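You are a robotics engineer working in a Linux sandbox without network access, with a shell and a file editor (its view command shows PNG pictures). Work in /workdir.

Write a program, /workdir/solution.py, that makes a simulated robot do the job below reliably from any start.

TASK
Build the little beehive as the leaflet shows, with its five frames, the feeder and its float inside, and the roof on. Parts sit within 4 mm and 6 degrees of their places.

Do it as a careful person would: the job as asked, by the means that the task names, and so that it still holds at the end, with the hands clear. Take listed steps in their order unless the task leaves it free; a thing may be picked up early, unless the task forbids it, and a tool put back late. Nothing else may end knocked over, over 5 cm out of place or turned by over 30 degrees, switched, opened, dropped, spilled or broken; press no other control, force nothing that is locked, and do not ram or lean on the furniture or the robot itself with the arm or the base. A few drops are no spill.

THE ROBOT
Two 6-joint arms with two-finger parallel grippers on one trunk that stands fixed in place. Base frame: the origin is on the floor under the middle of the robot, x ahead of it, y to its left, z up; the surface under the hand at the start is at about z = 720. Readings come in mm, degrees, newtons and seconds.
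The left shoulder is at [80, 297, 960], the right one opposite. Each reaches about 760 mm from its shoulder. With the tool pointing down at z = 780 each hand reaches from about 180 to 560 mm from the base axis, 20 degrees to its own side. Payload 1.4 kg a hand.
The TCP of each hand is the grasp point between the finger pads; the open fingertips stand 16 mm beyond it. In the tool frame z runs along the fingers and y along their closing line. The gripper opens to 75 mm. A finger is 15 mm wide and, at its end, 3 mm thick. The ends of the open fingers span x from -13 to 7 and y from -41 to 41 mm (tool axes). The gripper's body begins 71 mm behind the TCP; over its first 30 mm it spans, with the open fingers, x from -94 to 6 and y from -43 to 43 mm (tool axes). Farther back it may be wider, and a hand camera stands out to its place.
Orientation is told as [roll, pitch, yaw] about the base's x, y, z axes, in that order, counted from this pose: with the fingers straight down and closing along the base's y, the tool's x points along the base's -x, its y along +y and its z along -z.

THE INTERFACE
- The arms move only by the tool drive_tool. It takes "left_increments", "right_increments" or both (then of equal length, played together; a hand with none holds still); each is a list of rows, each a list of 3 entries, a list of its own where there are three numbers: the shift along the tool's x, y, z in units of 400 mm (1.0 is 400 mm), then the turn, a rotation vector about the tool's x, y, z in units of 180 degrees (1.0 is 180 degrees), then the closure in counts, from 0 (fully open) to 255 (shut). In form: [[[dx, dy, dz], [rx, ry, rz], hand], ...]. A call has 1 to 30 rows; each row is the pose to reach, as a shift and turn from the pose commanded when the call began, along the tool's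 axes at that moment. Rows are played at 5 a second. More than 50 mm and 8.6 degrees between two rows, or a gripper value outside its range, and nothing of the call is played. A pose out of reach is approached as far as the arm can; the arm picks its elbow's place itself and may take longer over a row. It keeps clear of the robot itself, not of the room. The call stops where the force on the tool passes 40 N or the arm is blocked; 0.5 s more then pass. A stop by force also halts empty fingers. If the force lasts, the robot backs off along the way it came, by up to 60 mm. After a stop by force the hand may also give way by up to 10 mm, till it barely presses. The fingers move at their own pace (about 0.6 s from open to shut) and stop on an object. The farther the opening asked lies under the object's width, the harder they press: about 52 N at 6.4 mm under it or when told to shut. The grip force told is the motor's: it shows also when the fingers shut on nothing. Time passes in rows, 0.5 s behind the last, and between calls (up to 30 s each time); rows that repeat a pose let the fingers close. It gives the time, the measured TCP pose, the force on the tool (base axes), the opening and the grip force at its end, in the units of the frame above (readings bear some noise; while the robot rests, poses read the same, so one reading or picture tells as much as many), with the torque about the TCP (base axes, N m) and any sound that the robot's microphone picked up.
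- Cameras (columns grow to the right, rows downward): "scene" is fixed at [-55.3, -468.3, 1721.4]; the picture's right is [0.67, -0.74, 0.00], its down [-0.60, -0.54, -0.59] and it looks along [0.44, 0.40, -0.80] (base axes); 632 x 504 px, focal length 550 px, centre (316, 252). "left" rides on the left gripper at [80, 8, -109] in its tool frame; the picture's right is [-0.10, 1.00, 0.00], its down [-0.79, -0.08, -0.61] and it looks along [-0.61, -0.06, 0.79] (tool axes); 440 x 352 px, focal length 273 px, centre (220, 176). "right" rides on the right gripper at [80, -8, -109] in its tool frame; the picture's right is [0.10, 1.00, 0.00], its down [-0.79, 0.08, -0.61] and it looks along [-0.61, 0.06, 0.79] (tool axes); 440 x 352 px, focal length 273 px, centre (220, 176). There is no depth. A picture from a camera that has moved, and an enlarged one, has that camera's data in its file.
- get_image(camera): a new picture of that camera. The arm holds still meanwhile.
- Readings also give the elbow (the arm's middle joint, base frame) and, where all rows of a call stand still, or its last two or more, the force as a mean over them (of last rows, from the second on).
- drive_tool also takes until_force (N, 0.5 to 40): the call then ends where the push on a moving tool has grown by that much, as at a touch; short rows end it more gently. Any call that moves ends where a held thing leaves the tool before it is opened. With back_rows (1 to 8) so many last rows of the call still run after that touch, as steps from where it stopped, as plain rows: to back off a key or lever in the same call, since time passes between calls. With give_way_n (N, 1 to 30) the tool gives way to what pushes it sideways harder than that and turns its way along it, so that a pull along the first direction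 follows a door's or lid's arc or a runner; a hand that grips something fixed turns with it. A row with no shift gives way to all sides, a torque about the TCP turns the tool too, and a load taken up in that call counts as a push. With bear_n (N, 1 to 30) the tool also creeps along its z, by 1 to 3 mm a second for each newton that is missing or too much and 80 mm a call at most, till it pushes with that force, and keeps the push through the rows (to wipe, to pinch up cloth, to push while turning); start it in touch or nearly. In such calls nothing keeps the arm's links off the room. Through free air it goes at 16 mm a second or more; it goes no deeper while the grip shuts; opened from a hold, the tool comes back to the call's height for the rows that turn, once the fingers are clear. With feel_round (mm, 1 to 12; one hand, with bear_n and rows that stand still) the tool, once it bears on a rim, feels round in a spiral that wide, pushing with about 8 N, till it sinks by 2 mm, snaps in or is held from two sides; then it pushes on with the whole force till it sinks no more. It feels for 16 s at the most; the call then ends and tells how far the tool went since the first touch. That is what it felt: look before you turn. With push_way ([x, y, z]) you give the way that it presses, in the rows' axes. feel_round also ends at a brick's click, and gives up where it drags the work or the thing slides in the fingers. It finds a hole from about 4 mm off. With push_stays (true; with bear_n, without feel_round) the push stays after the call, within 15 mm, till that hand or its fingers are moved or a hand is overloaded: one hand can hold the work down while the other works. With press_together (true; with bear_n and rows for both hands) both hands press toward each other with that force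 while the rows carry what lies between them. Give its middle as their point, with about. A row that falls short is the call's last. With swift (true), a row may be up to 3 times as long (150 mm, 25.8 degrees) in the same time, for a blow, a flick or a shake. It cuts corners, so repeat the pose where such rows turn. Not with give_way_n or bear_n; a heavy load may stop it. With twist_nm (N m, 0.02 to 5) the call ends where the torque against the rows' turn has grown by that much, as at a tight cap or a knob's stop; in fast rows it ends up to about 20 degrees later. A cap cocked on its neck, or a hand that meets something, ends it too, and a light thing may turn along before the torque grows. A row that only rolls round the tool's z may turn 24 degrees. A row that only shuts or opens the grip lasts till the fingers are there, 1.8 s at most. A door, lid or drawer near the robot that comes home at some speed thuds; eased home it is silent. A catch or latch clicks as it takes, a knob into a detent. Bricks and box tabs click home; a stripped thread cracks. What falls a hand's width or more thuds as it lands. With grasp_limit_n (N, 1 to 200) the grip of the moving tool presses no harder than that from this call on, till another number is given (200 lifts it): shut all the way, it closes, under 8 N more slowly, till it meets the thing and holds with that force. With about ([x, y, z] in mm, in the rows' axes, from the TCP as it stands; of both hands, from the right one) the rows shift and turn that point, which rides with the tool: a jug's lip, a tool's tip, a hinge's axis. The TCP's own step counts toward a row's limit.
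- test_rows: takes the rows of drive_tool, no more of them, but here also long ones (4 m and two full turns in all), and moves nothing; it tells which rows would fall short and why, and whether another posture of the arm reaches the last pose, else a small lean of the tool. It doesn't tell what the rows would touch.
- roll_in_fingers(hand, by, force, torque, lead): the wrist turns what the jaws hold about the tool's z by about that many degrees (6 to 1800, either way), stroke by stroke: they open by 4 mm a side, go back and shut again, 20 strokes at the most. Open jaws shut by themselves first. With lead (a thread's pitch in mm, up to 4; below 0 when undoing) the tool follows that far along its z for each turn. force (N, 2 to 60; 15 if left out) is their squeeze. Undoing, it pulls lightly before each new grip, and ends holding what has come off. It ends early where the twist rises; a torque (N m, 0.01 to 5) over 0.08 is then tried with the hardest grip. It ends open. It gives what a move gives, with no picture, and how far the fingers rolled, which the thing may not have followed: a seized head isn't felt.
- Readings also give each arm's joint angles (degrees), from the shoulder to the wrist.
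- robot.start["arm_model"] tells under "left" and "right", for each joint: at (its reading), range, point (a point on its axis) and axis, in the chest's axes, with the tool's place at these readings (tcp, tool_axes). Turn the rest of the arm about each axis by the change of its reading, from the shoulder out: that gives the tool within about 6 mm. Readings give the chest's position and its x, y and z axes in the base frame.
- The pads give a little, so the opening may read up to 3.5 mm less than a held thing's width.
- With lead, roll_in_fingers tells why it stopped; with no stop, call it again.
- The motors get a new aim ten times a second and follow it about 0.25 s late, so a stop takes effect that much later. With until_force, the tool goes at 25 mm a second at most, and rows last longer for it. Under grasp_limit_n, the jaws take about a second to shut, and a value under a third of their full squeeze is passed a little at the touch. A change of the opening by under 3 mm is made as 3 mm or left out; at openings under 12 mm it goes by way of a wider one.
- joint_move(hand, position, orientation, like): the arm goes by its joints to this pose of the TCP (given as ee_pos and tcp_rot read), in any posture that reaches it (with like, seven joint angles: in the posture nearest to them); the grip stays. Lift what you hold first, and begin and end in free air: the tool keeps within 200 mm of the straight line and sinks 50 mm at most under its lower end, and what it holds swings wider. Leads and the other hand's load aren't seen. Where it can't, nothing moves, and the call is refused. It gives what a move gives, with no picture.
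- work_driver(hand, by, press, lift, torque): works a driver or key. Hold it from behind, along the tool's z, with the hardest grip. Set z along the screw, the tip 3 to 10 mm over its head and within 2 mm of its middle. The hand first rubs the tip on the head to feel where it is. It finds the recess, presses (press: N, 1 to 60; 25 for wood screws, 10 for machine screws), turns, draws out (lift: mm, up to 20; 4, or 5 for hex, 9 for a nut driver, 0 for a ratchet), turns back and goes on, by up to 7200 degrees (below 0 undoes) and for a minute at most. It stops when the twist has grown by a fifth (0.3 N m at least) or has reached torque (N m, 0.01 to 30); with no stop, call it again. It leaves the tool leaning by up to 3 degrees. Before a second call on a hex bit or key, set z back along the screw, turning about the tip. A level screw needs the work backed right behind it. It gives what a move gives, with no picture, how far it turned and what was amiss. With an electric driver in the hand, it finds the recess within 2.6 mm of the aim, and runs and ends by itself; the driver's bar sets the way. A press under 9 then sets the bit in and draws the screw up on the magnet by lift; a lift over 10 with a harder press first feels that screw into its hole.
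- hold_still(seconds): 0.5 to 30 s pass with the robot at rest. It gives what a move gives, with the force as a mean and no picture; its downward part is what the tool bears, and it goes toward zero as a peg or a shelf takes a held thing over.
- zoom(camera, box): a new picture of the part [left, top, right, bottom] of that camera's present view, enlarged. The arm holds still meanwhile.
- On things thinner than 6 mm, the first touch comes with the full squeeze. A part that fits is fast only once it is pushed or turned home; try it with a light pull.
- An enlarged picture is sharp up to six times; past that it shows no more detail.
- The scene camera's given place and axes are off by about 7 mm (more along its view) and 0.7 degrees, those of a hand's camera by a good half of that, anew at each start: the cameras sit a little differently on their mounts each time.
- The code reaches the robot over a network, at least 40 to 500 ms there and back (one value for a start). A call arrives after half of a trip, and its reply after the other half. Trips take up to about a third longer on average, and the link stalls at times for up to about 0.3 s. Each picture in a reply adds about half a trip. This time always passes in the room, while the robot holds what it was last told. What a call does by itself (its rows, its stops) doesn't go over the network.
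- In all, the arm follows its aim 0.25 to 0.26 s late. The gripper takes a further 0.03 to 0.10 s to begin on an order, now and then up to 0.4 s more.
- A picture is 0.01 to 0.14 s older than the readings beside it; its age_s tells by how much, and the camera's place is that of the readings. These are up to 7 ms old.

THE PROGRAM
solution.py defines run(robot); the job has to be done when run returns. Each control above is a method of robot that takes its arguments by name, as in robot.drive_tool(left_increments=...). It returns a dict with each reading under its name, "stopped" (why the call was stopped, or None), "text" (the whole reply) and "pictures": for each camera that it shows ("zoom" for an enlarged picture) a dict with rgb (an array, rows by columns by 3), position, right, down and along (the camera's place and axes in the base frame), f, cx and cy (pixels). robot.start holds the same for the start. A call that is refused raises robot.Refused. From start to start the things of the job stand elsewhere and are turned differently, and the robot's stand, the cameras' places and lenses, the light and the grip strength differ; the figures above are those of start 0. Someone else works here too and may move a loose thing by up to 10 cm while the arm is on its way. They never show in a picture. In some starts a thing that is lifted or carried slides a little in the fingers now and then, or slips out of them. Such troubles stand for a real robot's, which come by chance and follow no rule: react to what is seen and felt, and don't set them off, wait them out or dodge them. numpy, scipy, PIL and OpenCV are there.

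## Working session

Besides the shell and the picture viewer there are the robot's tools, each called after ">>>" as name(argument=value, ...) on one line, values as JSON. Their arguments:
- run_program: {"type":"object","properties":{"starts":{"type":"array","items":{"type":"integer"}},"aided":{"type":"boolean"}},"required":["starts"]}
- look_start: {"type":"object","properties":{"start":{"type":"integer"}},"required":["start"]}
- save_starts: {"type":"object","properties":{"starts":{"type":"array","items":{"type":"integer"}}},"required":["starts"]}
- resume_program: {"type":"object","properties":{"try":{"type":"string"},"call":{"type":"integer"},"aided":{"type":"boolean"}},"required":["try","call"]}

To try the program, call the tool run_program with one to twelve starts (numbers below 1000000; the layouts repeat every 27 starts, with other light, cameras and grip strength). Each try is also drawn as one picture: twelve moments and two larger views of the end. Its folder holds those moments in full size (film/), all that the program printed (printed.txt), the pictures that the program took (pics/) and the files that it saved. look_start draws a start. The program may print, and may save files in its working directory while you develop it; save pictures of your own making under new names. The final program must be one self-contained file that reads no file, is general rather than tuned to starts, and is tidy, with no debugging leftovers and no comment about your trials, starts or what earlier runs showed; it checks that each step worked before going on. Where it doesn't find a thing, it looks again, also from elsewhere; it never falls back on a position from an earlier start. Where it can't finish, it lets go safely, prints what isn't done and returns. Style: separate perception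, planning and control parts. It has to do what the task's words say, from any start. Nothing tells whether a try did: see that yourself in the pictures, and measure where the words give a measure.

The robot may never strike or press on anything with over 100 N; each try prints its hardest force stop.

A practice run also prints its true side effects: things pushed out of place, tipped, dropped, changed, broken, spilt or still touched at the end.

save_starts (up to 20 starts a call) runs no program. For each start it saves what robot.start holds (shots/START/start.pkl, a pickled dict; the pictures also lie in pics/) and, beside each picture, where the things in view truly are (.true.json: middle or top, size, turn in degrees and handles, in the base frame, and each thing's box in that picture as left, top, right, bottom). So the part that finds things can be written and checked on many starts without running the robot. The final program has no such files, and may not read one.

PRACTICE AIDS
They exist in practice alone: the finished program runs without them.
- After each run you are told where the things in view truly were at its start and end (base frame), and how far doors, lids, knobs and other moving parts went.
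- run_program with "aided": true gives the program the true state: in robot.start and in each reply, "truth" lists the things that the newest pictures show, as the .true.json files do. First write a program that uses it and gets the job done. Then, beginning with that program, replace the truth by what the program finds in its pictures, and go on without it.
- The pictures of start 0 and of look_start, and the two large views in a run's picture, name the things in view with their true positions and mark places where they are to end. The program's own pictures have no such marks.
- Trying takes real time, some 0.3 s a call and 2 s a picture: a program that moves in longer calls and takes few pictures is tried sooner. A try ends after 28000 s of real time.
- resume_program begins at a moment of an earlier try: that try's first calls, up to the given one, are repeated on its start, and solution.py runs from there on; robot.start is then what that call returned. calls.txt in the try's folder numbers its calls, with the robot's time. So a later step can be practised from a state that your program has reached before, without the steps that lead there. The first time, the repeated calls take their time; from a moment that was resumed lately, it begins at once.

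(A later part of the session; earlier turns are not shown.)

```bash
cd /workdir; cat src/m5_search.py src/m3_belief.py
```

```text
from m4_track import *

# ======================================================================================
# Perception 3: taking pictures, and searching them for things whose place isn't known
# ======================================================================================


def table_colour(rgb):
    """The colour of the commonest light and nearly grey pixels."""
    colours = colour_features(cv2.GaussianBlur(rgb, (0, 0), 1.5)).reshape(-1, 3)
    colours, hue = colours[colours[:, 2] > np.percentile(colours[:, 2], 35)], np.array([0.07, -0.12])
    for radius in (0.1, 0.06, 0.04):
        distance = np.linalg.norm(colours[:, :2] - hue, axis=1)
        near = colours[distance <= max(radius, np.percentile(distance, 2))]
        hue = np.median(near[:, :2], axis=0)
    return np.median(near, axis=0)


def likeness(colours, material):
    """From 0 to 1: how well each colour suits a material, in the light or in the shade."""
    misfit = np.minimum(colour_misfit(colours, material, 0), colour_misfit(colours, material, 1))
    top, side = COLOUR[material, :, 2]
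    misfit += (np.maximum(np.maximum(colours[..., 2] - top - 0.2, side - 0.45 - colours[..., 2]), 0) / 0.15) ** 2
    return 1 / (1 + 0.04 * np.exp(np.minimum(misfit, 40) / 2))


class Search:
    """Looks for a group of shapes on the table by comparing drawings of it with a picture's colours."""

    def __init__(self, picture, group, known):
        self.picture, self.group = picture, group
        corners = np.concatenate([moved(T, shape.corners) for shape, T in group])
        self.corners = np.array(list(itertools.product(*zip(corners.min(0), corners.max(0)))))
        self.middle, self.length = self.corners.mean(0), np.ptp(corners, axis=0).max()
        axis = picture.rays(picture.size[None] / 2)[0]
        self.scale = picture.focal * max(-axis[2], 0.5) / (picture.camera.pose[2, 3] - TABLE)
        self.spacing = int(np.clip(self.length * self.scale / 45, 1, 8))
        small = picture.shrunk(self.spacing)
        colours = colour_features(cv2.GaussianBlur(small.rgb, (0, 0), 0.5)) - picture.table_colour
        coarse = max(1, 4 // self.spacing)
        pixels = small.pixels(coarse)
        covered = small.cast(known, pixels.reshape(-1, 2))[1].reshape(pixels.shape[:2]) >= 0
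        covered = cv2.resize(covered.astype(np.uint8), tuple(small.size), interpolation=cv2.INTER_NEAREST)
        self.free = 1 - cv2.dilate(covered, np.ones((3, 3))).astype(np.float32)
        table = likeness(colours, MATERIAL["table"])
        self.foreign = (1 - table) * self.free
        materials = {m for shape, _ in group for m in shape.material} - {MATERIAL["white"]}  # white is too like the table
        self.evidence = {m: (2 * likeness(colours, m) - 1 - table) * self.free for m in materials}
        self.alike = np.maximum(np.max(list(self.evidence.values()), axis=0), 0)
        self.small = small

    def _spot(self, uv):
        """The place at the group's middle height that shows at these pixels."""
        origin, rays = self.small.camera.pose[:3, 3], self.small.rays(uv)
        return origin + rays * ((TABLE + self.middle[2] - origin[2]) / np.minimum(rays[:, 2:], -0.05))

    def seeds(self, material, allowed, count):
        """Places with much of this material around them."""
        width = self.length * self.scale / self.spacing
        heat = cv2.GaussianBlur(np.maximum(self.evidence[material], 0), (0, 0), width / 7).ravel()
        spots = self._spot(self.small.pixels(1).reshape(-1, 2))
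        heat = heat * allowed(spots)
        for _ in range(count):
            if heat.max() < 0.06:
                return
            spot = spots[heat.argmax()]
            heat = heat * (np.linalg.norm(spots - spot, axis=1) > max(0.45 * self.length, 25))
            yield spot

    def _pose(self, spot, yaw):
        return on_table(*spot[:2], yaw) @ shift(-self.middle[0], -self.middle[1], 0)

    def compare(self, spot, yaw, leeway):
        """Score, best place within leeway (a share of the length), and the share of the group in view."""
        T = self._pose(spot, yaw)
        outline = self.small.project(moved(T, self.corners))[0]
        low, high = np.floor(outline.min(0)).astype(int) - 6, np.ceil(outline.max(0)).astype(int) + 6
        if (high - low).max() > 200:
            return -np.inf, spot, 0.0
        pixels = self.small.pixels(1, low, high)
        _, owner, material, _ = self.small.cast([(shape, T @ local) for shape, local in self.group], pixels.reshape(-1, 2))
        inside, material = (owner >= 0).reshape(pixels.shape[:2]), material.reshape(pixels.shape[:2])
        around = (cv2.dilate(inside.astype(np.uint8), np.ones((5, 5))) > 0) & ~inside
        reach = max(1, int(leeway * (high - low).max()))
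        window = self.small.pixels(1, low - reach, high + reach).astype(np.float32) - 0.5

        def total(image, mask):
            return cv2.matchTemplate(cv2.remap(image, window, None, cv2.INTER_NEAREST), mask.astype(np.float32), cv2.TM_CCORR)

        score = sum(total(image, inside & (material == m)) for m, image in self.evidence.items()) - 0.7 * total(self.alike, around)
        if self.length < 100:
            farther = cv2.dilate(inside.astype(np.uint8), np.ones((11, 11))) > (inside | around)
            score -= total(self.foreign, farther) * inside.sum() / max(farther.sum(), 1)
        row, column = np.unravel_index(score.argmax(), score.shape)
        found = self._spot(self.small.project(spot)[0][None] + [column - reach, row - reach])[0]
        telling = inside & (material != MATERIAL["white"])
        area = max(telling.sum(), 1)
        return score.max() / area, found, total(self.free, telling)[row, column] / area

    def best_near(self, spot, yaws):
        """Score, share in view and pose of the best fit near this place, for each good yaw."""
        results = sorted(((*self.compare(spot, yaw, 0.3), yaw) for yaw in yaws), key=lambda r: -r[0])
        for _, spot, _, yaw in results[:3]:
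            for turn_by in (5, 2.5) if len(yaws) > 1 else (0, 0):
                score, spot, share, yaw = max(((*self.compare(spot, a, 0.08), a) for a in {yaw - turn_by, yaw, yaw + turn_by}), key=lambda r: r[0])
            yield score, share, self._pose(spot, yaw)


# For the search: a thing's telling material and the yaws that look different. A thing is sought
# only when those of the stages before it are found, since it could be mistaken for a part of them.
LOOKS = {
    "wall rack": ("blue", [0]), "frame rack": ("pine", [0]), "floor": ("wood", range(0, 360, 15)),
    "roof": ("felt", range(0, 180, 15)), "runner rack": ("wood", [0]), "crown board": ("pine", range(0, 180, 15)),
    "entrance block": ("red", range(0, 180, 15)), "float": ("pine", range(0, 180, 10)), "cork": ("cork", [0]),
}
STAGES = (("wall rack", "frame rack", "floor"), ("roof", "runner rack", "crown board"), SMALL)


def within_work(spots):
    return (spots[:, 0] > 140) & (spots[:, 0] < 720) & (np.abs(spots[:, 1]) < 950)


class Eyes:
    # How far a thing may have gone unnoticed and still be followed: on the table, and in the fingers.
    NUDGE, SLIP = spread((7, 7, 0), (0, 0, 4)), spread((6, 0.2, 6), (0.3, 7, 0.3))
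    LEVEL = spread((0, 0, 0.1), (0.03, 0.03, 0))

    def __init__(self, robot, belief):
        self.robot, self.belief = robot, belief
        self.lenses = robot.start["pictures"]
        self.table_colours = {name: table_colour(lens["rgb"]) for name, lens in self.lenses.items()}

    def picture_from(self, name, data):
        return Picture(self.belief.cameras[name], data["rgb"], data["f"], (data["cx"], data["cy"]), self.table_colours[name])

    def take(self, name, around=None):
        """A picture, enlarged as far as these points still show in it."""
        whole = self.picture_from(name, self.lenses[name])
        if around is not None:
            uv = np.clip(whole.project(around)[0], 0, whole.size)
            share = max(((np.ptp(uv, axis=0) + 12) / whole.size).max(), 1 / 5)
            if share < 0.85:
                low = np.clip((uv.min(0) + uv.max(0) - whole.size * share) / 2, 0, whole.size * (1 - share))
                box = [float(edge) for edge in (*low, *(low + whole.size * share))]
                return self.picture_from(name, self.robot.zoom(camera=name, box=box)["pictures"]["zoom"])
        return self.picture_from(name, self.robot.get_image(camera=name)["pictures"][name])

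    def _fit(self, pictures):
        """Fits the pictures; things that don't show where they are believed to be get no say."""
        before = self.belief.snapshot()
        fit = Fit(self.belief, pictures)
        doubtful = fit.found.sum(0) < 0.3 * fit.count.sum(0)
        if fit.count[:, doubtful].sum() <= 12:
            return fit
        self.belief.restore(before)
        return Fit(self.belief, pictures, list(itertools.compress(fit.things, doubtful)))

    def loosen(self, thing, share):
        """Allows for a share of a nudge or, if the thing is held, of a slip."""
        if isinstance(thing.parent, ArmModel):
            self.belief.loosen(thing, share * self.SLIP, inv(thing.local) @ shift(0, 0, 8))
        elif thing.parent is None:
            self.belief.loosen(thing, share * self.NUDGE)

    def explain(self, pictures, shaky=()):
        """Corrects the belief by pictures; a shaky thing is taken to have moved if that explains them clearly better."""
        before = self.belief.snapshot()
        sight = self._fit(pictures)
        for thing in shaky:
            family = self.belief.family(thing)
            share, count = sight.seen(family)
            if count >= 10 and share < 0.72:
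                after = self.belief.snapshot()
                self.belief.restore(before)
                self.loosen(thing, 1.0)
                loosened = self.belief.snapshot()
                other = self._fit(pictures)
                if other.shows(family) and other.seen(family)[0] > share + 0.12 + 3 / count:
                    log("moved", thing.name, "%.2f/%d ->" % (share, count), "%.2f/%d" % other.seen(family))
                    sight, before = other, loosened
                else:
                    self.belief.restore(after)
        return sight

    def settle_front(self, picture, thing):
        """Turns a nearly symmetric thing round if the picture suits that better."""
        before, results = self.belief.snapshot(), []
        for _ in range(2):
            trial = self.belief.snapshot()
            results.append(self._fit([picture]).evidence([thing]))
            self.belief.restore(trial)
            self.belief.reverse(thing)
        self.belief.restore(before)
        log("front", np.array(results))
        if results[1] > results[0] + 5:
            self.belief.reverse(thing)

    def choose(self, pictures, thing, guesses):
        """Sets a thing at the guess (parent, local pose, deviations) that the pictures bear out best, the first if in doubt.

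        Tells whether it shows there, and whether it is clearly at none of the later guesses.
        """
        before, results = self.belief.snapshot(), []
        for k, guess in enumerate(guesses):
            self.belief.restore(before)
            self.belief.put(thing, *guess)
            share, count = self._fit(pictures).seen([thing])
            results.append(((share - 0.4) * count * (0.85 if k else 1) - 2 * (k > 0), share, count, self.belief.snapshot()))
        log("choose", thing.name, *["%.2f/%d" % r[1:3] for r in results])
        _, share, count, best = max(results, key=lambda result: result[0])
        self.belief.restore(best)
        return share > 0.42 and count >= 10, all(share < 0.42 and count >= 10 for _, share, count, _ in results[1:])

    def measure_platform(self):
        """Only the fixed camera sees the edge of the robot's platform clearly enough."""
        platform = self.belief.things["platform"]
        platform.shape = PLATFORM_EDGE
        self.look("scene")
        platform.shape = PLATFORM

    def look(self, name, shaky=()):
        return self.explain([self.take(name)], shaky)

    def _try_pose(self, picture, thing, pose):
        """Sets a thing on the table, on the line of sight to this pose, and fits the picture."""
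        self.belief.put(thing, None, pose, spread((40, 40, 0), (0, 0, 0.1 if thing.name in RACKS else 4)) + self.LEVEL)
        frame = shift(*thing.shape.middle)
        frame[:3, :3] = pose[:3, :3].T @ picture.camera.pose[:3, :3]
        self.belief.observe(thing, picture.camera, inv(picture.camera.pose) @ pose, spread((4, 4, np.inf), np.inf), frame)
        return Fit(self.belief, [picture])

    def find(self, picture, thing, allowed=within_work):
        """Searches a picture for a lost thing; puts it where it shows, if its edges bear that out."""
        material, yaws = LOOKS[thing.name]
        family = self.belief.family(thing)
        group = [(member.shape, inv(thing.pose) @ member.pose) for member in family]
        search = Search(picture, group, [(other.shape, other.pose) for other in self.belief.known()] + self.belief.robot_shapes())
        guesses = [guess for spot in search.seeds(MATERIAL[material], allowed, 4) for guess in search.best_near(spot, yaws)]
        guesses = [(score, pose) for score, share, pose in guesses if share > 0.6 and score > 0.25 * share and allowed(pose[None, :3, 3])[0]]
        guesses = sorted(guesses, key=lambda guess: -guess[0])[:4]
        if len(family) > 1 and thing.name not in RACKS:
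            guesses.append((0.3, thing.pose))  # the hive may only have been hidden
        before = best = self.belief.snapshot()
        best_rating = 0
        for score, pose in guesses:
            self.belief.restore(before)
            support, count = self._try_pose(picture, thing, pose).seen(family)
            if support > 0.55 and count >= 8 and support + score > best_rating:
                best, best_rating = self.belief.snapshot(), support + score
        self.belief.restore(best)
        return not thing.lost
from m2_shapes import *

# ======================================================================================
# Perception 1: the belief. One Kalman filter holds the poses of all things and cameras and
# the errors of both arms, so that every picture improves all of them.
# ======================================================================================


def spread(mm, degrees):
    """Standard deviations of a twist; each argument is one number or three."""
    return np.r_[np.broadcast_to(mm, 3), np.broadcast_to(degrees, 3) * DEG]


class Node:
    """A pose that is counted from a parent: another node, an arm's tool, or the base frame (None)."""

    def __init__(self, name, shape, parent, local, index):
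        self.name, self.shape, self.parent, self.local, self.index = name, shape, parent, local, index
        self.lost = False

    @property
    def pose(self):
        return self.local if self.parent is None else self.parent.pose @ self.local

    @property
    def middle(self):
        return moved(self.pose, self.shape.middle)

    @property
    def corners(self):
        return moved(self.pose, self.shape.corners)

    @property
    def line(self):
        """This node and the nodes that it rides on."""
        return [self] + (self.parent.line if isinstance(self.parent, Node) else [])

    def jacobian(self, size):
        J = np.zeros((6, size)) if self.parent is None else self.parent.jacobian(size)
        J[:, self.index] += adjoint(self.pose)
        return J


class ArmModel:
    """Where an arm truly is, given its reading: offsets, sag and backlash of its joints."""

    # Rows: fixed offset, sag under the hand's weight, backlash, and a rest that changes as the arm moves.
    EXPECTED = np.array([[0] * 6, [0, 0.4, 0, 1.5, 2.0, 1.0], [0, 0, 0, 0.1, 0.1, 0.05], [0] * 6])
    SPREAD = np.array([[2.0] * 6, [0, 0.8, 0.8, 1.2, 1.5, 1.5], [0, 0.05, 0.05, 0.08, 0.08, 0.08], [0.11] + [0.08] * 5])
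    PAN_PLAY = 0.16
    HAND_MASS_AT = (-40, 0, -110)
    USUAL_LEVERS = np.array([0, 1.3, 1.1, 0.25, 0, 0])

    def __init__(self, belief, side, reading, mount):
        self.side, self.name = side, side
        self.base = belief.add_node(side + " base", None, None, shift(*SHOULDER[side]), spread(5, 1.0))
        self.errors, self.index = self.EXPECTED.copy(), belief.add_states(self.SPREAD.ravel())
        self.mount = mount
        self.camera = belief.add_node(side + " camera", None, self, mount, spread(3, 0.4))
        self.reading, self.opening = reading, 75.0
        self.refresh()

    def refresh(self):
        angles = joint_angles(self.side, self.reading)
        self.levers = self._levers(angles)
        self.links = link_poses(self.base.pose, angles + (self.levers * self.errors).sum(0))
        self.pose = self.links[-1]

    def _levers(self, angles):
        """How much each kind of error counts in each joint in this posture."""
        links = link_poses(np.eye(4), angles)
        mass = moved(links[-1], self.HAND_MASS_AT)
        torque = np.array([(mass - T[:3, 3])[:2] @ T[1::-1, "xyz".index(axis)].dot(np.diag([1, -1])) for T, (_, axis) in zip(links, JOINTS)])
        return np.array([np.ones(6), torque / 300, np.tanh(torque / 3), np.ones(6)])

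    def _true_angles(self, tools):
        return joint_angles(self.side, shift(*SHOULDER[self.side]) @ inv(self.base.pose) @ np.asarray(tools))

    def command_for(self, tool):
        """The reading at which the tool truly stands at this pose."""
        angles = true = self._true_angles(tool)
        for _ in range(2):
            angles = true - (self._levers(angles) * self.errors).sum(0)
        return tool_at(self.side, angles)

    def slack(self, tools):
        """How many degrees the tightest joint has left at one true tool pose or many."""
        true = self._true_angles(tools)
        return np.minimum(slack(true - self.errors[0] - self.USUAL_LEVERS * self.errors[1]), slack(true) + 3)

    def jacobian(self, size):
        J = self.base.jacobian(size)
        axes = np.array([adjoint(T)[:, 3 + "xyz".index(axis)] for T, (_, axis) in zip(self.links, JOINTS)]).T
        J[:, self.index] += np.tile(axes, 4) * self.levers.ravel() * DEG
        return J

    def shapes(self):
        return hand_shapes(self.pose, self.opening) + [(shape, self.links[k]) for k, shape in LINKS.items()]


def camera_pose(picture):
    T = shift(*picture["position"])
    u, _, v = np.linalg.svd(np.array([picture["right"], picture["down"], picture["along"]]).T)
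    T[:3, :3] = u @ v
    return T


def tool_reading(reply, side):
    return pose_from_reading(reply[side + "_ee_pos"], reply[side + "_tcp_rot"])


class Belief:
    IN_RACK = spread((0.7, 0.3, 0.2), (0.3, 0.05, 0.1))

    def __init__(self, start):
        self.cov = np.zeros((0, 0))
        self.nodes, self.things, self.arms = [], {}, {}
        pictures = start["pictures"]
        self.cameras = {"scene": self.add_node("scene camera", None, None, camera_pose(pictures["scene"]), spread(6, 0.6))}
        for side in SIDES:
            reading = tool_reading(start, side)
            self.arms[side] = ArmModel(self, side, reading, inv(reading) @ camera_pose(pictures[side]))
            self.cameras[side] = self.arms[side].camera
        self._pin([self.cameras["scene"]] + [arm.base for arm in self.arms.values()])
        self.things["platform"] = self.add_node("platform", PLATFORM, None, np.eye(4), spread((5, 0, 0), 0))
        for name in (*RACKS, *LOOSE):
            root = self.things[name] = self.add_node(name, SHAPES[name], None, np.eye(4), np.zeros(6))
            root.lost = True
            for part, kind, y in RACKS.get(name, ()):
                self.things[part] = self.add_node(part, SHAPES[kind], root, shift(0, y, RACK_SEAT), self.IN_RACK)

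    def _pin(self, nodes):
        """Pictures tell only how things stand to each other, so these nodes' mean place on the floor is taken as given."""
        D = sum((adjoint(shift(*-node.pose[:3, 3])) @ node.jacobian(len(self.cov)))[:2] for node in nodes)
        self.cov -= self.cov @ D.T @ np.linalg.solve(D @ self.cov @ D.T, D @ self.cov)

    def add_states(self, deviations):
        old = len(self.cov)
        self.cov = np.pad(self.cov, (0, len(deviations)))
        self.cov[old:, old:] = np.diag(np.square(deviations))
        return slice(old, len(self.cov))

    def add_node(self, name, shape, parent, local, deviations):
        self.nodes.append(Node(name, shape, parent, local, self.add_states(deviations)))
        return self.nodes[-1]

    def known(self):
        return [thing for thing in self.things.values() if not any(node.lost for node in thing.line)]

    def family(self, thing):
        """The thing and all that rides on it."""
        return [other for other in self.things.values() if thing in other.line]

    def put(self, thing, parent, local, deviations):
        """Sets a thing at a new pose, forgetting what was known of it."""
        thing.parent, thing.local, thing.lost = parent, local, False
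        self.cov[thing.index] = self.cov[:, thing.index] = 0
        self.loosen(thing, deviations)

    def lose(self, thing):
        thing.lost = True

    def reverse(self, thing):
        """The thing is the other way round."""
        F = np.eye(len(self.cov))
        F[thing.index, thing.index] = adjoint(turn("z", 180))
        self.cov, thing.local = F @ self.cov @ F.T, thing.local @ turn("z", 180)

    def loosen(self, node, deviations, frame=np.eye(4)):
        """The node may have moved by this much along and about a frame that is given in its own axes."""
        A = adjoint(frame)
        self.cov[node.index, node.index] += A @ np.diag(np.square(deviations)) @ A.T

    def attach(self, thing, parent):
        """From now on the thing moves with this parent."""
        F, pose = np.eye(len(self.cov)), thing.pose
        F[thing.index] = adjoint(inv(pose)) @ self.relative(thing, parent)
        self.cov = F @ self.cov @ F.T
        thing.parent, thing.local = parent, pose if parent is None else inv(parent.pose) @ pose

    def correct(self, change):
        for node in self.nodes:
            node.local = node.local @ step(change[node.index])
        for arm in self.arms.values():
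            arm.errors = arm.errors + change[arm.index].reshape(4, 6)
            arm.refresh()

    def snapshot(self):
        return (self.cov.copy(), [(node.parent, node.local, node.lost) for node in self.nodes],
                [arm.errors.copy() for arm in self.arms.values()])

    def restore(self, snapshot):
        self.cov = snapshot[0].copy()
        for node, state in zip(self.nodes, snapshot[1]):
            node.parent, node.local, node.lost = state
        for arm, errors in zip(self.arms.values(), snapshot[2]):
            arm.errors = errors.copy()
            arm.refresh()

    def arm_moved(self, side, readings, opening, slow, jolt):
        """Follows an arm through these readings; jolt (degrees) is what a contact or a load may add."""
        arm = self.arms[side]
        travel = np.diff(joint_angles(side, np.array([arm.reading, *readings])), axis=0)
        keep = np.exp(-np.abs(travel).sum(0) / 15 - 0.03 * (0.5 + np.abs(travel).sum()))
        play = arm.errors[3, 0]
        for pan in travel[:, 0]:
            play = np.clip(play - pan, -arm.PAN_PLAY, arm.PAN_PLAY)
        keep[0] = 0.8 * np.exp(-np.abs(travel[:, 0]).sum() / 0.4)
        arm.errors[3] *= keep
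        arm.errors[3, 0] = 0.8 * play if slow else 0.0
        rest = slice(arm.index.stop - 6, arm.index.stop)
        self.cov[rest] *= keep[:, None]
        self.cov[:, rest] *= keep
        self.cov[rest, rest] += np.diag(arm.SPREAD[3] ** 2 * (1 - keep ** 2) + jolt ** 2)
        arm.reading, arm.opening = readings[-1], opening
        arm.refresh()

    def relative(self, thing, other):
        """How the thing's pose as seen from the other node (a twist in the base frame) changes with the states."""
        return thing.jacobian(len(self.cov)) - (0 if other is None else other.jacobian(len(self.cov)))

    def observe(self, thing, other, expected, deviations, frame=np.eye(4)):
        """The thing is known to stand so, counted from the other node; an infinite deviation says nothing."""
        known = np.isfinite(deviations)
        A = adjoint(inv(frame))[known]
        D = A @ adjoint(inv(thing.pose)) @ self.relative(thing, other)
        gain = self.cov @ D.T @ np.linalg.inv(D @ self.cov @ D.T + np.diag(deviations[known] ** 2))
        self.correct(gain @ A @ twist_of(inv(thing.pose) @ other.pose @ expected))
        self.cov -= gain @ D @ self.cov
        self.cov = (self.cov + self.cov.T) / 2

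    def doubt(self, thing, other):
        """Largest standard deviation (mm) of the thing's corners as seen from the other node."""
        D = adjoint(inv(thing.pose)) @ self.relative(thing, other)
        A = np.array([adjoint(shift(*-corner))[:3] for corner in thing.shape.corners]) @ D
        return float(np.sqrt(np.einsum("cin,nm,cim->ci", A, self.cov, A, optimize=True).max()))

    def robot_shapes(self):
        return TRUNK[1:] + [part for arm in self.arms.values() for part in arm.shapes()]
```

```bash
cd /workdir; cat src/m4_track.py src/m6_plan.py
```

```text
from m3_belief import *

# ======================================================================================
# Perception 2: tracking. The shapes' edges are laid over a picture, matched to edges of the
# right colours, and the belief is corrected by what is left between them.
# ======================================================================================


def colour_features(rgb):
    r, g, b = np.moveaxis(np.log(rgb.astype(np.float32) + 12), -1, 0)
    return np.stack([r - g, b - g, (r + g + b) / 3], -1)


def sample(image, uv):
    flat = (uv.reshape(len(uv), -1, 2) - 0.5).astype(np.float32)
    values = cv2.remap(image, flat[..., 0], flat[..., 1], cv2.INTER_LINEAR, borderMode=cv2.BORDER_REPLICATE)
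    return values.reshape(uv.shape[:-1] + image.shape[2:])


def cast(shapes, origin, rays):
    """For each ray: how far it gets, which shape it hits (-1: none), the material, and 1 if a side face."""
    depth = np.where(rays[:, 2] < -1e-3, (TABLE - 2 - origin[2]) / np.minimum(rays[:, 2], -1e-3), 1e5)
    owner, material, side = np.full(len(rays), -1), np.zeros(len(rays), int), np.zeros(len(rays), int)
    for k, (shape, T) in enumerate(shapes):
        start, inverse = (origin - T[:3, 3]) @ T[:3, :3], 1 / (T[:3, :3].T @ rays.T + 1e-12)
        a, b = (shape.bounds - start)[..., None] * inverse
        leave = np.maximum(a, b).min(0)
        near = np.nonzero((np.minimum(a, b).max(0) < np.minimum(leave, depth)) & (leave > 0))[0]
        if not len(near):
            continue
        a, b = ((corner - start).T[..., None] * inverse[:, None, near] for corner in (shape.low, shape.high))
        enter = np.minimum(a, b)
        reach = enter.max(0)
        reach[(reach > np.maximum(a, b).min(0)) | (reach < 0)] = 1e9
        box, column = reach.argmin(0), np.arange(len(near))
        closer = reach[box, column] < depth[near]
        hit, box, column = near[closer], box[closer], column[closer]
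        depth[hit], owner[hit], material[hit] = reach[box, column], k, shape.material[box]
        side[hit] = np.abs(T[2, enter[:, box, column].argmax(0)]) < 0.6
    return depth, owner, material, side


class Picture:
    """A picture with its camera, which may be shrunk for coarse work."""

    def __init__(self, camera, rgb, focal, centre, table_colour):
        self.camera, self.rgb, self.focal, self.centre = camera, rgb, focal, np.array(centre, float)
        self.size = np.array(rgb.shape[1::-1])
        self.table_colour = table_colour
        self.smooth = cv2.GaussianBlur(rgb.astype(np.float32), (0, 0), 0.7)

    def shrunk(self, factor):
        width, height = self.size // factor
        small = cv2.resize(self.rgb[:height * factor, :width * factor], (width, height), interpolation=cv2.INTER_AREA)
        return self if factor == 1 else Picture(self.camera, small, self.focal / factor, self.centre / factor, self.table_colour)

    def colours(self, uv):
        return colour_features(sample(self.smooth, uv)) - self.table_colour

    def project(self, points):
        local = moved(inv(self.camera.pose), points)
        depth = np.maximum(local[..., 2], 1e-3)
        return self.centre + self.focal * local[..., :2] / depth[..., None], depth

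    def inside(self, uv, margin=0):
        return ((uv > margin) & (uv < self.size - margin)).all(-1)

    def rays(self, uv):
        """Rays through pixels, scaled so that the way along them is the depth."""
        return np.c_[(uv - self.centre) / self.focal, np.ones(len(uv))] @ self.camera.pose[:3, :3].T

    def cast(self, shapes, uv):
        return cast(shapes, self.camera.pose[:3, 3], self.rays(uv))

    def pixels(self, spacing, low=(0, 0), high=None):
        high = self.size if high is None else high
        return np.stack(np.meshgrid(*(np.arange(a + spacing / 2, b, spacing) for a, b in zip(low, high))), -1)


def colour_misfit(colours, material, side):
    """Squared distance in hue from a material, in units of its spread, which is wider in the shade.

    Gloss changes how rich a colour shows, so some of that is forgiven.
    """
    expected = COLOUR[material, side]
    hue = expected[..., :2]
    richness = np.clip((colours[..., :2] * hue).sum(-1) / ((hue ** 2).sum(-1) + 1e-6), 0.8, 1.35)
    shade = 1 + 1.6 * np.maximum(np.minimum(expected[..., 2], -0.5) - 0.15 - colours[..., 2], 0)
    return ((colours[..., :2] - richness[..., None] * hue) ** 2).sum(-1) / (COLOUR_SPREAD[material] * shade) ** 2


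class Edges:
    """The edge samples that should show in a picture, and the edges found across each of them."""

    SPACING, ASIDE, REACH = 5.0, 1.8, 13

    def __init__(self, picture, things, shapes):
        self.picture = picture
        columns = [self._samples(k, thing) for k, thing in enumerate(things)]
        self.thing, self.edge, self.points, self.uv, self.depth, self.normal = (np.concatenate(c) for c in zip(*columns))
        self.keep(picture.cast(shapes, self.uv)[0] > self.depth - 1.2)
        sides = [picture.cast(shapes, self.uv + sign * self.ASIDE * self.normal) for sign in (-1, 1)]
        owner, self.material, self.side = (np.stack([s[k] for s in sides], 1) for k in (1, 2, 3))
        contrast = np.diff(COLOUR[self.material, self.side], axis=1)[:, 0]
        self.keep((owner == self.thing[:, None]).any(1) & (self.material != MATERIAL["robot"]).all(1)
                  & ((np.abs(contrast).max(1) > 0.12) | (owner < 0).any(1)))
        if len(self.uv):
            self._find_candidates()

    def keep(self, mask):
        for name, value in vars(self).items():
            if isinstance(value, np.ndarray):
                setattr(self, name, value[mask])

    def _samples(self, k, thing):
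        shape, T = thing.shape, thing.pose
        points = moved(T, shape.points)
        uv, depth = self.picture.project(points)
        along = self.picture.project(points + SAMPLE_STEP * shape.along @ T[:3, :3].T)[0] - uv
        length = np.linalg.norm(along, axis=1) + 1e-9
        shown = (depth > 30) & self.picture.inside(uv, 5) & (points[:, 2] > TABLE + 2)
        chosen = shown & (np.diff(np.cumsum(np.minimum(length, self.SPACING) * shown) // self.SPACING, prepend=0) > 0)
        normal = (along / length[:, None])[:, ::-1] * [1, -1]
        return np.full(chosen.sum(), k), (shape.edge + 1000 * k)[chosen], points[chosen], uv[chosen], depth[chosen], normal[chosen]

    def _find_candidates(self):
        """Across each sample: where the picture has edges, and how well the colours on both sides fit."""
        across = np.arange(-self.REACH - 2, self.REACH + 2.1, 0.5)
        along = self.normal[:, ::-1] * [-1, 1]
        uv = self.uv[:, None] + across[:, None] * self.normal[:, None]
        profile = sum(sample(self.picture.smooth, uv + d * along[:, None]) for d in (-1.5, 0, 1.5)) / 3
        slope = np.linalg.norm(profile[:, 2:] - profile[:, :-2], axis=2)
        before, middle, after = slope[:, 2:-4], slope[:, 3:-3], slope[:, 4:-2]
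        strength = middle / (profile[:, 4:-4].mean(2) + 25)
        peak = (middle > before) & (middle >= after) & (strength > 0.025)
        self.offsets = across[4:-4] + 0.25 * (before - after) / np.minimum(before - 2 * middle + after, -1e-6) * peak
        colours = colour_features(profile) - self.picture.table_colour
        both = colours[:, :-8], colours[:, 8:]
        fit = peak * np.minimum(strength / 0.07, 1)
        for k, colour in enumerate(both):
            material, side = self.material[:, k, None], self.side[:, k, None]
            fit = fit * np.maximum(np.exp(-colour_misfit(colour, material, side) / 5), np.where(material == 0, 0.3, 0.01))
        expected = np.diff(COLOUR[self.material, self.side][..., 2], axis=1)
        self.fit = fit * np.maximum(np.exp(-((both[1] - both[0])[..., 2] - expected) ** 2 / 0.5), 0.15)

    def gradient(self):
        """How each sample moves across its edge (pixels) with a twist of its thing in the base frame."""
        C, picture = self.picture.camera.pose, self.picture
        local = np.c_[self.normal * picture.focal, -((self.uv - picture.centre) * self.normal).sum(1)]
        way = local / self.depth[:, None] @ C[:3, :3].T
        return np.c_[way, np.cross(self.points, way)]

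    def match(self, expected, window):
        """The likeliest offset of each sample's edge near the expected one, and the trust in it."""
        weights = self.fit * np.exp(-0.5 * ((self.offsets - expected[:, None]) / window[:, None]) ** 2)
        total = weights.sum(1)
        return (weights * self.offsets).sum(1) / (total + 1e-9), total / (total + 0.06)


class View:
    """One picture's part in a round of fitting: its edge samples as linear functions of the belief."""

    SHAPE_ERROR = 0.2

    def __init__(self, belief, picture, things, others, widest):
        self.edges = edges = Edges(picture, things, [(thing.shape, thing.pose) for thing in things] + others)
        shown, column = np.unique(edges.thing, return_inverse=True)
        self.D = np.concatenate([belief.relative(things[k], picture.camera) for k in shown] + [np.zeros((0, len(belief.cov)))])
        self.A = np.zeros((len(edges.uv), len(self.D)))
        np.put_along_axis(self.A, 6 * column[:, None] + np.arange(6), edges.gradient(), 1)
        vague = np.sqrt(np.maximum(((self.A @ (self.D @ belief.cov @ self.D.T)) * self.A).sum(1), 0))
        blur = self.SHAPE_ERROR * picture.focal / edges.depth
        self.least = np.hypot(0.72, blur)
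        self.window = np.maximum(np.clip(1.5 * vague + 1, 1, min(widest, 7)), self.least)
        self.shared = (0.25 ** 2 + blur ** 2) / 2

    def pull(self, twists, trust):
        """The information and the pull of the edges that match once the things have moved by these twists."""
        offsets, matched = self.edges.match(self.A @ twists, self.window)
        variance = self.window ** 2 / 2 + np.bincount(self.edges.edge, matched)[self.edges.edge] * self.shared
        weighted = self.A.T * (trust[self.edges.thing] * matched / variance)
        self.window = np.maximum(self.window * 0.76, self.least)
        return weighted @ self.A, weighted @ offsets

    def tally(self, twists, count):
        """For each thing: how many samples found their edge, and how many there are."""
        matched = self.edges.match(self.A @ twists, np.maximum(self.window, 1.15 * self.least))[1]
        return np.bincount(self.edges.thing, matched, count), np.bincount(self.edges.thing, minlength=count)


class Fit:
    """Corrects the belief by pictures: from shrunk ones and wide windows, where it is vague, down to the full ones."""

    def __init__(self, belief, pictures, ignored=()):
        self.belief, self.pictures, self.things = belief, pictures, belief.known()
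        self.others = belief.robot_shapes()
        self.trust = np.array([thing not in ignored for thing in self.things])
        self.change, self.gain = np.zeros(len(belief.cov)), None
        self.found, self.count = np.zeros((2, len(pictures), len(self.things)))
        reach = np.array([self._vagueness(picture) for picture in pictures])
        for _ in range(6 if self.things else 0):
            factor = np.clip(np.ceil(reach / 6), 1, 4).astype(int)
            last = reach.max() < 1.6 and self.gain is not None
            self._round([picture.shrunk(f) for picture, f in zip(pictures, factor)], reach / factor)
            reach = np.minimum(reach / 2.2, np.where(factor == 1, 1.5, 6.0 * (factor - 1)))
            if last or self.gain is None:
                break
        if self.gain is not None:
            D, K = self.gain
            B = belief.cov @ D.T
            belief.cov -= B @ ((K + K.T) / 2) @ B.T

    def _vagueness(self, picture):
        """How far (pixels) the vaguest thing in view may show from where it is believed to be."""
        worst = 0.0
        for thing in self.things:
            middle = thing.middle
            uv, depth = picture.project(middle)
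            if picture.inside(uv, -60) and depth > 30:
                A = picture.camera.pose[:3, :2].T @ adjoint(shift(*-middle))[:3] @ self.belief.relative(thing, picture.camera)
                worst = max(worst, np.sqrt(np.diag(A @ self.belief.cov @ A.T).max()) * picture.focal / depth)
        return 1.5 * worst + 1

    def _round(self, pictures, widest):
        views = {k: View(self.belief, picture, self.things, self.others, widest[k]) for k, picture in enumerate(pictures)}
        views = {k: view for k, view in views.items() if len(view.A) >= 6}
        if not views:
            return
        D = np.concatenate([view.D for view in views.values()])
        S, cuts = D @ self.belief.cov @ D.T, np.cumsum([len(view.D) for view in views.values()])[:-1]
        done, twists = D @ self.change, np.zeros(len(D))
        for _ in range(9):
            blocks, pulls = zip(*(view.pull(part, self.trust) for view, part in zip(views.values(), np.split(twists, cuts))))
            H = linalg.block_diag(*blocks)
            system = np.eye(len(D)) + H @ S
            pull = np.linalg.solve(system, np.concatenate(pulls) + H @ done)
            twists = S @ pull - done
        for (k, view), part in zip(views.items(), np.split(twists, cuts)):
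            self.found[k], self.count[k] = view.tally(part, len(self.things))
        change = self.belief.cov @ (D.T @ pull)
        self.belief.correct(change - self.change)
        self.change, self.gain = change, (D, np.linalg.solve(system, H))

    def seen(self, things, pictures=slice(None)):
        """The share of these things' edge samples that found an edge, and how many there were."""
        chosen = [thing in things for thing in self.things]
        count = self.count[pictures, chosen].sum()
        return self.found[pictures, chosen].sum() / max(count, 1), count

    def evidence(self, things):
        """Edges found count for these things' poses, edges missed against them."""
        share, count = self.seen(things)
        return (share - 0.55) * count

    def shows(self, things):
        share, count = self.seen(things)
        return count >= 10 and share >= 0.5

    def denies(self, things):
        """Whether the things are missing in the pictures as a whole, and no single picture shows them clearly."""
        share, count = self.seen(things)
        singles = [self.seen(things, k) for k in range(len(self.pictures))]
        return count >= 10 and share < 0.5 and not any(count >= 80 and share > 0.65 for share, count in singles)
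from m5_search import *

# ======================================================================================
# Planning 1: ways and viewpoints that are within reach and clear of everything
# ======================================================================================


def surface_points(shape, spacing):
    points = []
    for low, high in zip(shape.low, shape.high):
        grid = np.array(list(itertools.product(*(np.linspace(a, b, int(np.ceil((b - a) / spacing)) + 1) for a, b in zip(low, high)))))
        points.append(grid[((grid == low) | (grid == high)).any(1)])
    return np.concatenate(points)


FINGER_POINTS = {sign: surface_points(shape, 12) for sign, shape in FINGERS.items()}
PALM_POINTS = surface_points(PALM, 18)
LINK_POINTS = {k: surface_points(LINKS[k], 30) for k in (2, 3)}
SKIN = {shape: surface_points(shape, 9) for shape in SHAPES.values()}


def hand_points(opening):
    return np.concatenate([PALM_POINTS] + [FINGER_POINTS[sign] + [0, sign * opening / 2, 0] for sign in (-1, 1)])


def clearance(points, shapes, most=40.0):
    """Least distance of the points from the shapes, up to most."""
    low, high = points.min(0), points.max(0)
    for shape, T in shapes:
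        corners = moved(T, shape.corners)
        reach = max(most, 0)
        if (corners.min(0) < high + reach).all() and (corners.max(0) > low - reach).all():
            local = (points - T[:3, 3]) @ T[:3, :3]
            near = local[((local > shape.bounds[0] - reach) & (local < shape.bounds[1] + reach)).all(1)]
            if len(near):
                most = min(most, shape.distance(near).min())
    return most


def joint_way(side, start, goal):
    """Tool poses on the straight way in joint space, without the start."""
    a, b = joint_angles(side, start), joint_angles(side, goal)
    count = int(np.ceil(max(np.abs(b - a).max() / 4, gap(start, goal)[0] / 25, 1)))
    return [tool_at(side, a + (b - a) * k / count) for k in range(1, count)] + [goal]


def highest(arm, tool, height):
    """The tool raised straight up to this height, as far as the arm reaches."""
    rises = np.arange(10, height - tool[2, 3] + 10, 10)
    return lifted(tool, max(itertools.takewhile(lambda rise: arm.slack(lifted(tool, rise)) > 2, rises), default=0))


def tucked(side, pan, roll=0.0):
    """The hand high and near the shoulder."""
    return tool_at(side, [pan, -5, 80, 75, 0, roll])


PARKED = {"left": tucked("left", 70), "right": tucked("right", -70)}
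TABLE_TOP = (Shape([((-500, 1500), (-1500, 1500), (0, TABLE), "table")], []), np.eye(4))
UNSEEN = Shape([((-500, 1500), (-1500, 1500), (0, TABLE + 150), "table"), ((520, 1500), (-1500, 1500), (0, TABLE + 320), "table")], [])


def surroundings(belief):
    """The fixed things that the belief doesn't hold; the leaflet can't stand where a small part lies."""
    rack = belief.things["runner rack"]
    if rack.lost:
        return TRUNK[1:] + [(UNSEEN, np.eye(4))]
    small = [thing for thing in belief.known() if thing.name in SMALL and thing.parent is None]
    behind = max([0] + [thing.corners[:, 0].max() + 10 - rack.pose[0, 3] - BACKDROP.low[0, 0] for thing in small])
    return TRUNK[1:] + [(BACKDROP, rack.pose @ shift(behind))]


class Space:
    """What one arm, with its opening and a load in a grasp, has to keep clear of."""

    ARM_GAP = 42.0  # the robot lets its arms come no nearer to each other than about this

    def __init__(self, belief, side, opening, load=None, grasp=None, ignore=()):
        self.side, self.arm = side, belief.arms[side]
        carried = [] if load is None else belief.family(load)
        self.fixed = [TABLE_TOP] + surroundings(belief)
        self.fixed += [(thing.shape, thing.pose) for thing in belief.known() if thing not in carried and thing not in ignore]
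        self.other_arm = [part for arm in belief.arms.values() if arm is not self.arm for part in arm.shapes()]
        self.bare_hand = hand_points(opening)
        self.hand = np.concatenate([self.bare_hand] + [moved(inv(load.pose @ grasp) @ thing.pose, SKIN[thing.shape]) for thing in carried])

    def points(self, tool):
        links = link_poses(shift(*SHOULDER[self.side]), joint_angles(self.side, tool))
        return np.concatenate([moved(tool, self.hand)] + [moved(links[k], local) for k, local in LINK_POINTS.items()])

    def room(self, tool, most=40.0):
        points = self.points(tool)
        room = min(clearance(points, self.fixed, most), clearance(points, self.other_arm, most + self.ARM_GAP) - self.ARM_GAP)
        if clearance(points[:len(self.hand)], TRUNK) < 40:  # the robot guards its trunk by where it reads its hand to be
            room = min(room, clearance(moved(self.arm.command_for(tool), self.bare_hand), TRUNK, most + 4) - 4)
        return room

    def alone(self):
        """The same space, once the other arm has made way."""
        self.other_arm = []
        return self

    def _is_clear(self, way, margin):
        """Whether the way keeps a margin, which may be small only straight above its two ends."""
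        along = np.r_[0, np.cumsum([np.linalg.norm((b - a)[:2, 3]) + 2 * gap(a, b)[1] for a, b in zip(way, way[1:])])]
        needed = np.minimum(self.room(way[0], 5) + 0.15 * along, self.room(way[-1], 5) + 0.15 * (along[-1] - along))
        order = np.argsort(np.abs(along - along[-1] / 2))
        return all(self.room(way[k], margin + 1) > min(needed[k] - 1.5, margin) for k in order)

    def _tucked_near(self, tool):
        pan, *_, roll = joint_angles(self.side, tool)
        return tucked(self.side, max(pan, -55) if self.side == "left" else min(pan, 55), roll)

    def _detours(self, start, goal, persistent):
        """Poses to pass through, and the margin to keep: the plainest first, and in the end some at random."""
        for height, tucks in ((0, 0), (900, 0), (940, 0), (990, 0), (990, 1), (990, 2), (990, 3), (0, 1), (0, 3)):
            up, down = highest(self.arm, start, height), highest(self.arm, goal, height)
            yield [up] + [self._tucked_near(T) for bit, T in ((1, up), (2, down)) if tucks & bit] + [down], 16
        up, down = highest(self.arm, start, 990), highest(self.arm, goal, 990)
        ends = joint_angles(self.side, np.array([up, down]))
        for pan, rest in ((1, 0), (0, 1), (0.5, 0), (0.5, 1), (1, 0.4)):
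            yield [up, tool_at(self.side, ends[0] + (ends[1] - ends[0]) * np.r_[pan, [rest] * 5]), down], 16
        chance = np.random.default_rng(0)
        for _ in range(150 * persistent):
            up, down = (highest(self.arm, T, T[2, 3] + chance.uniform(0, 150)) for T in (start, goal))
            ends = joint_angles(self.side, np.array([up, down]))
            via = chance.dirichlet((1, 1)) @ ends + chance.normal((0, -10, -5, 0, 0, 0), 18)
            yield [up, tool_at(self.side, np.clip(via, JOINT_LOW + 8, JOINT_HIGH - 8)), down], 9

    def route(self, start, goal, persistent=False):
        """Tool poses from the start to the goal, or None."""
        for stops, margin in self._detours(start, goal, persistent):
            way = [start] + between(start, stops[0], 20, 5)
            way += [T for a, b in zip(stops, stops[1:]) for T in joint_way(self.side, a, b)] + between(stops[-1], goal, 20, 5)
            if (slack(joint_angles(self.side, np.array(stops[1:-1]).reshape(-1, 4, 4))) > 0).all() and self._is_clear(way, margin):
                return way[1:]
        return None


def viewpoints(belief, side, target, distance, elevation, bearing=None):
    """Tool poses from which the hand camera sees the target past the fingers, the best suited first."""
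    arm = belief.arms[side]
    toward = target - SHOULDER[side]
    yaw, lean, tilt, far = (g.ravel() for g in np.meshgrid(np.arctan2(toward[1], toward[0]) / DEG + np.arange(-105, 106, 15),
                                                           np.arange(-40, 61, 10), np.arange(-45, 46, 15), distance * np.array([0.8, 1, 1.2, 1.45])))
    tools = turn("z", yaw) @ turn("x", tilt) @ turn("y", -lean) @ DOWN
    rays = (tools @ arm.mount)[:, :3, :3] @ (np.array([0, -0.3, 1]) / np.hypot(0.3, 1))
    cameras = target - rays * far[:, None]
    tools[:, :3, 3] = cameras - (tools @ arm.mount)[:, :3, 3]
    room = arm.slack(tools)
    cost = np.abs(np.arcsin(-rays[:, 2]) / DEG - elevation) + 40 * np.abs(np.log(far / distance)) + 0.05 * np.abs(tilt) - 0.3 * np.minimum(room, 20)
    if bearing is not None:
        cost += 0.5 * np.abs((np.arctan2(rays[:, 1], rays[:, 0]) / DEG - bearing + 180) % 360 - 180)
    in_sight = cast(TRUNK, target, -rays)[1] < 0
    # With the wrist close above the shoulder, the readings tell too little about the arm's posture.
    unfolded = np.linalg.norm((tools @ [-HAND_OFFSET, 0, -HAND, 1])[:, :2] - SHOULDER[side][:2], axis=1) > 70
    good = (room > 6) & in_sight & unfolded & (tools[:, 2, 3] > TABLE + 190)
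    return tools[good][np.argsort(cost[good])]


def arm_shapes(side, tool, opening):
    """What an arm takes up at this tool pose."""
    links = link_poses(shift(*SHOULDER[side]), joint_angles(side, tool))
    return hand_shapes(tool, opening) + [(shape, links[k]) for k, shape in LINKS.items()]


class Stage:
    """A part in a hand at the poses where it matters most, as the other hand's camera would see it."""

    IN_FINGERS = spread((3, 0.3, 3), (0.3, 4, 0.3))

    def __init__(self, belief, side, thing, grasp, poses, opening):
        still = [(other.shape, other.pose) for other in belief.known() if thing not in other.line] + TRUNK
        self.shape, self.grasp, self.poses = thing.shape, grasp, poses
        self.scenes = [still + [(thing.shape, pose)] + arm_shapes(side, pose @ grasp, opening) for pose in poses]
        self.middle = np.mean([moved(pose, thing.shape.middle) for pose in poses], axis=0)

    def vagueness(self, eye):
        """How unsure (mm) the part's corners stay when it is seen from this point."""
        every = max(1, len(self.shape.points) // 150)
        points, along = self.shape.points[::every], self.shape.along[::every]
        corners = np.concatenate([adjoint(shift(*-corner) @ self.grasp)[:3] for corner in self.shape.corners])
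        total = 0.0
        for pose, shapes in zip(self.poses, self.scenes):
            rays = moved(pose, points) - eye
            across = np.cross(rays @ pose[:3, :3], along) / np.linalg.norm(rays, axis=1)[:, None]
            rows = np.c_[across, np.cross(points, across)][cast(shapes, eye, rays)[0] > 0.996] @ adjoint(self.grasp)
            cov = np.linalg.inv(np.diag(self.IN_FINGERS ** -2.0) + 0.3 * every * rows.T @ rows)
            total += np.sqrt(((corners @ cov) * corners).sum(1).max())
        return total / len(self.poses)
```

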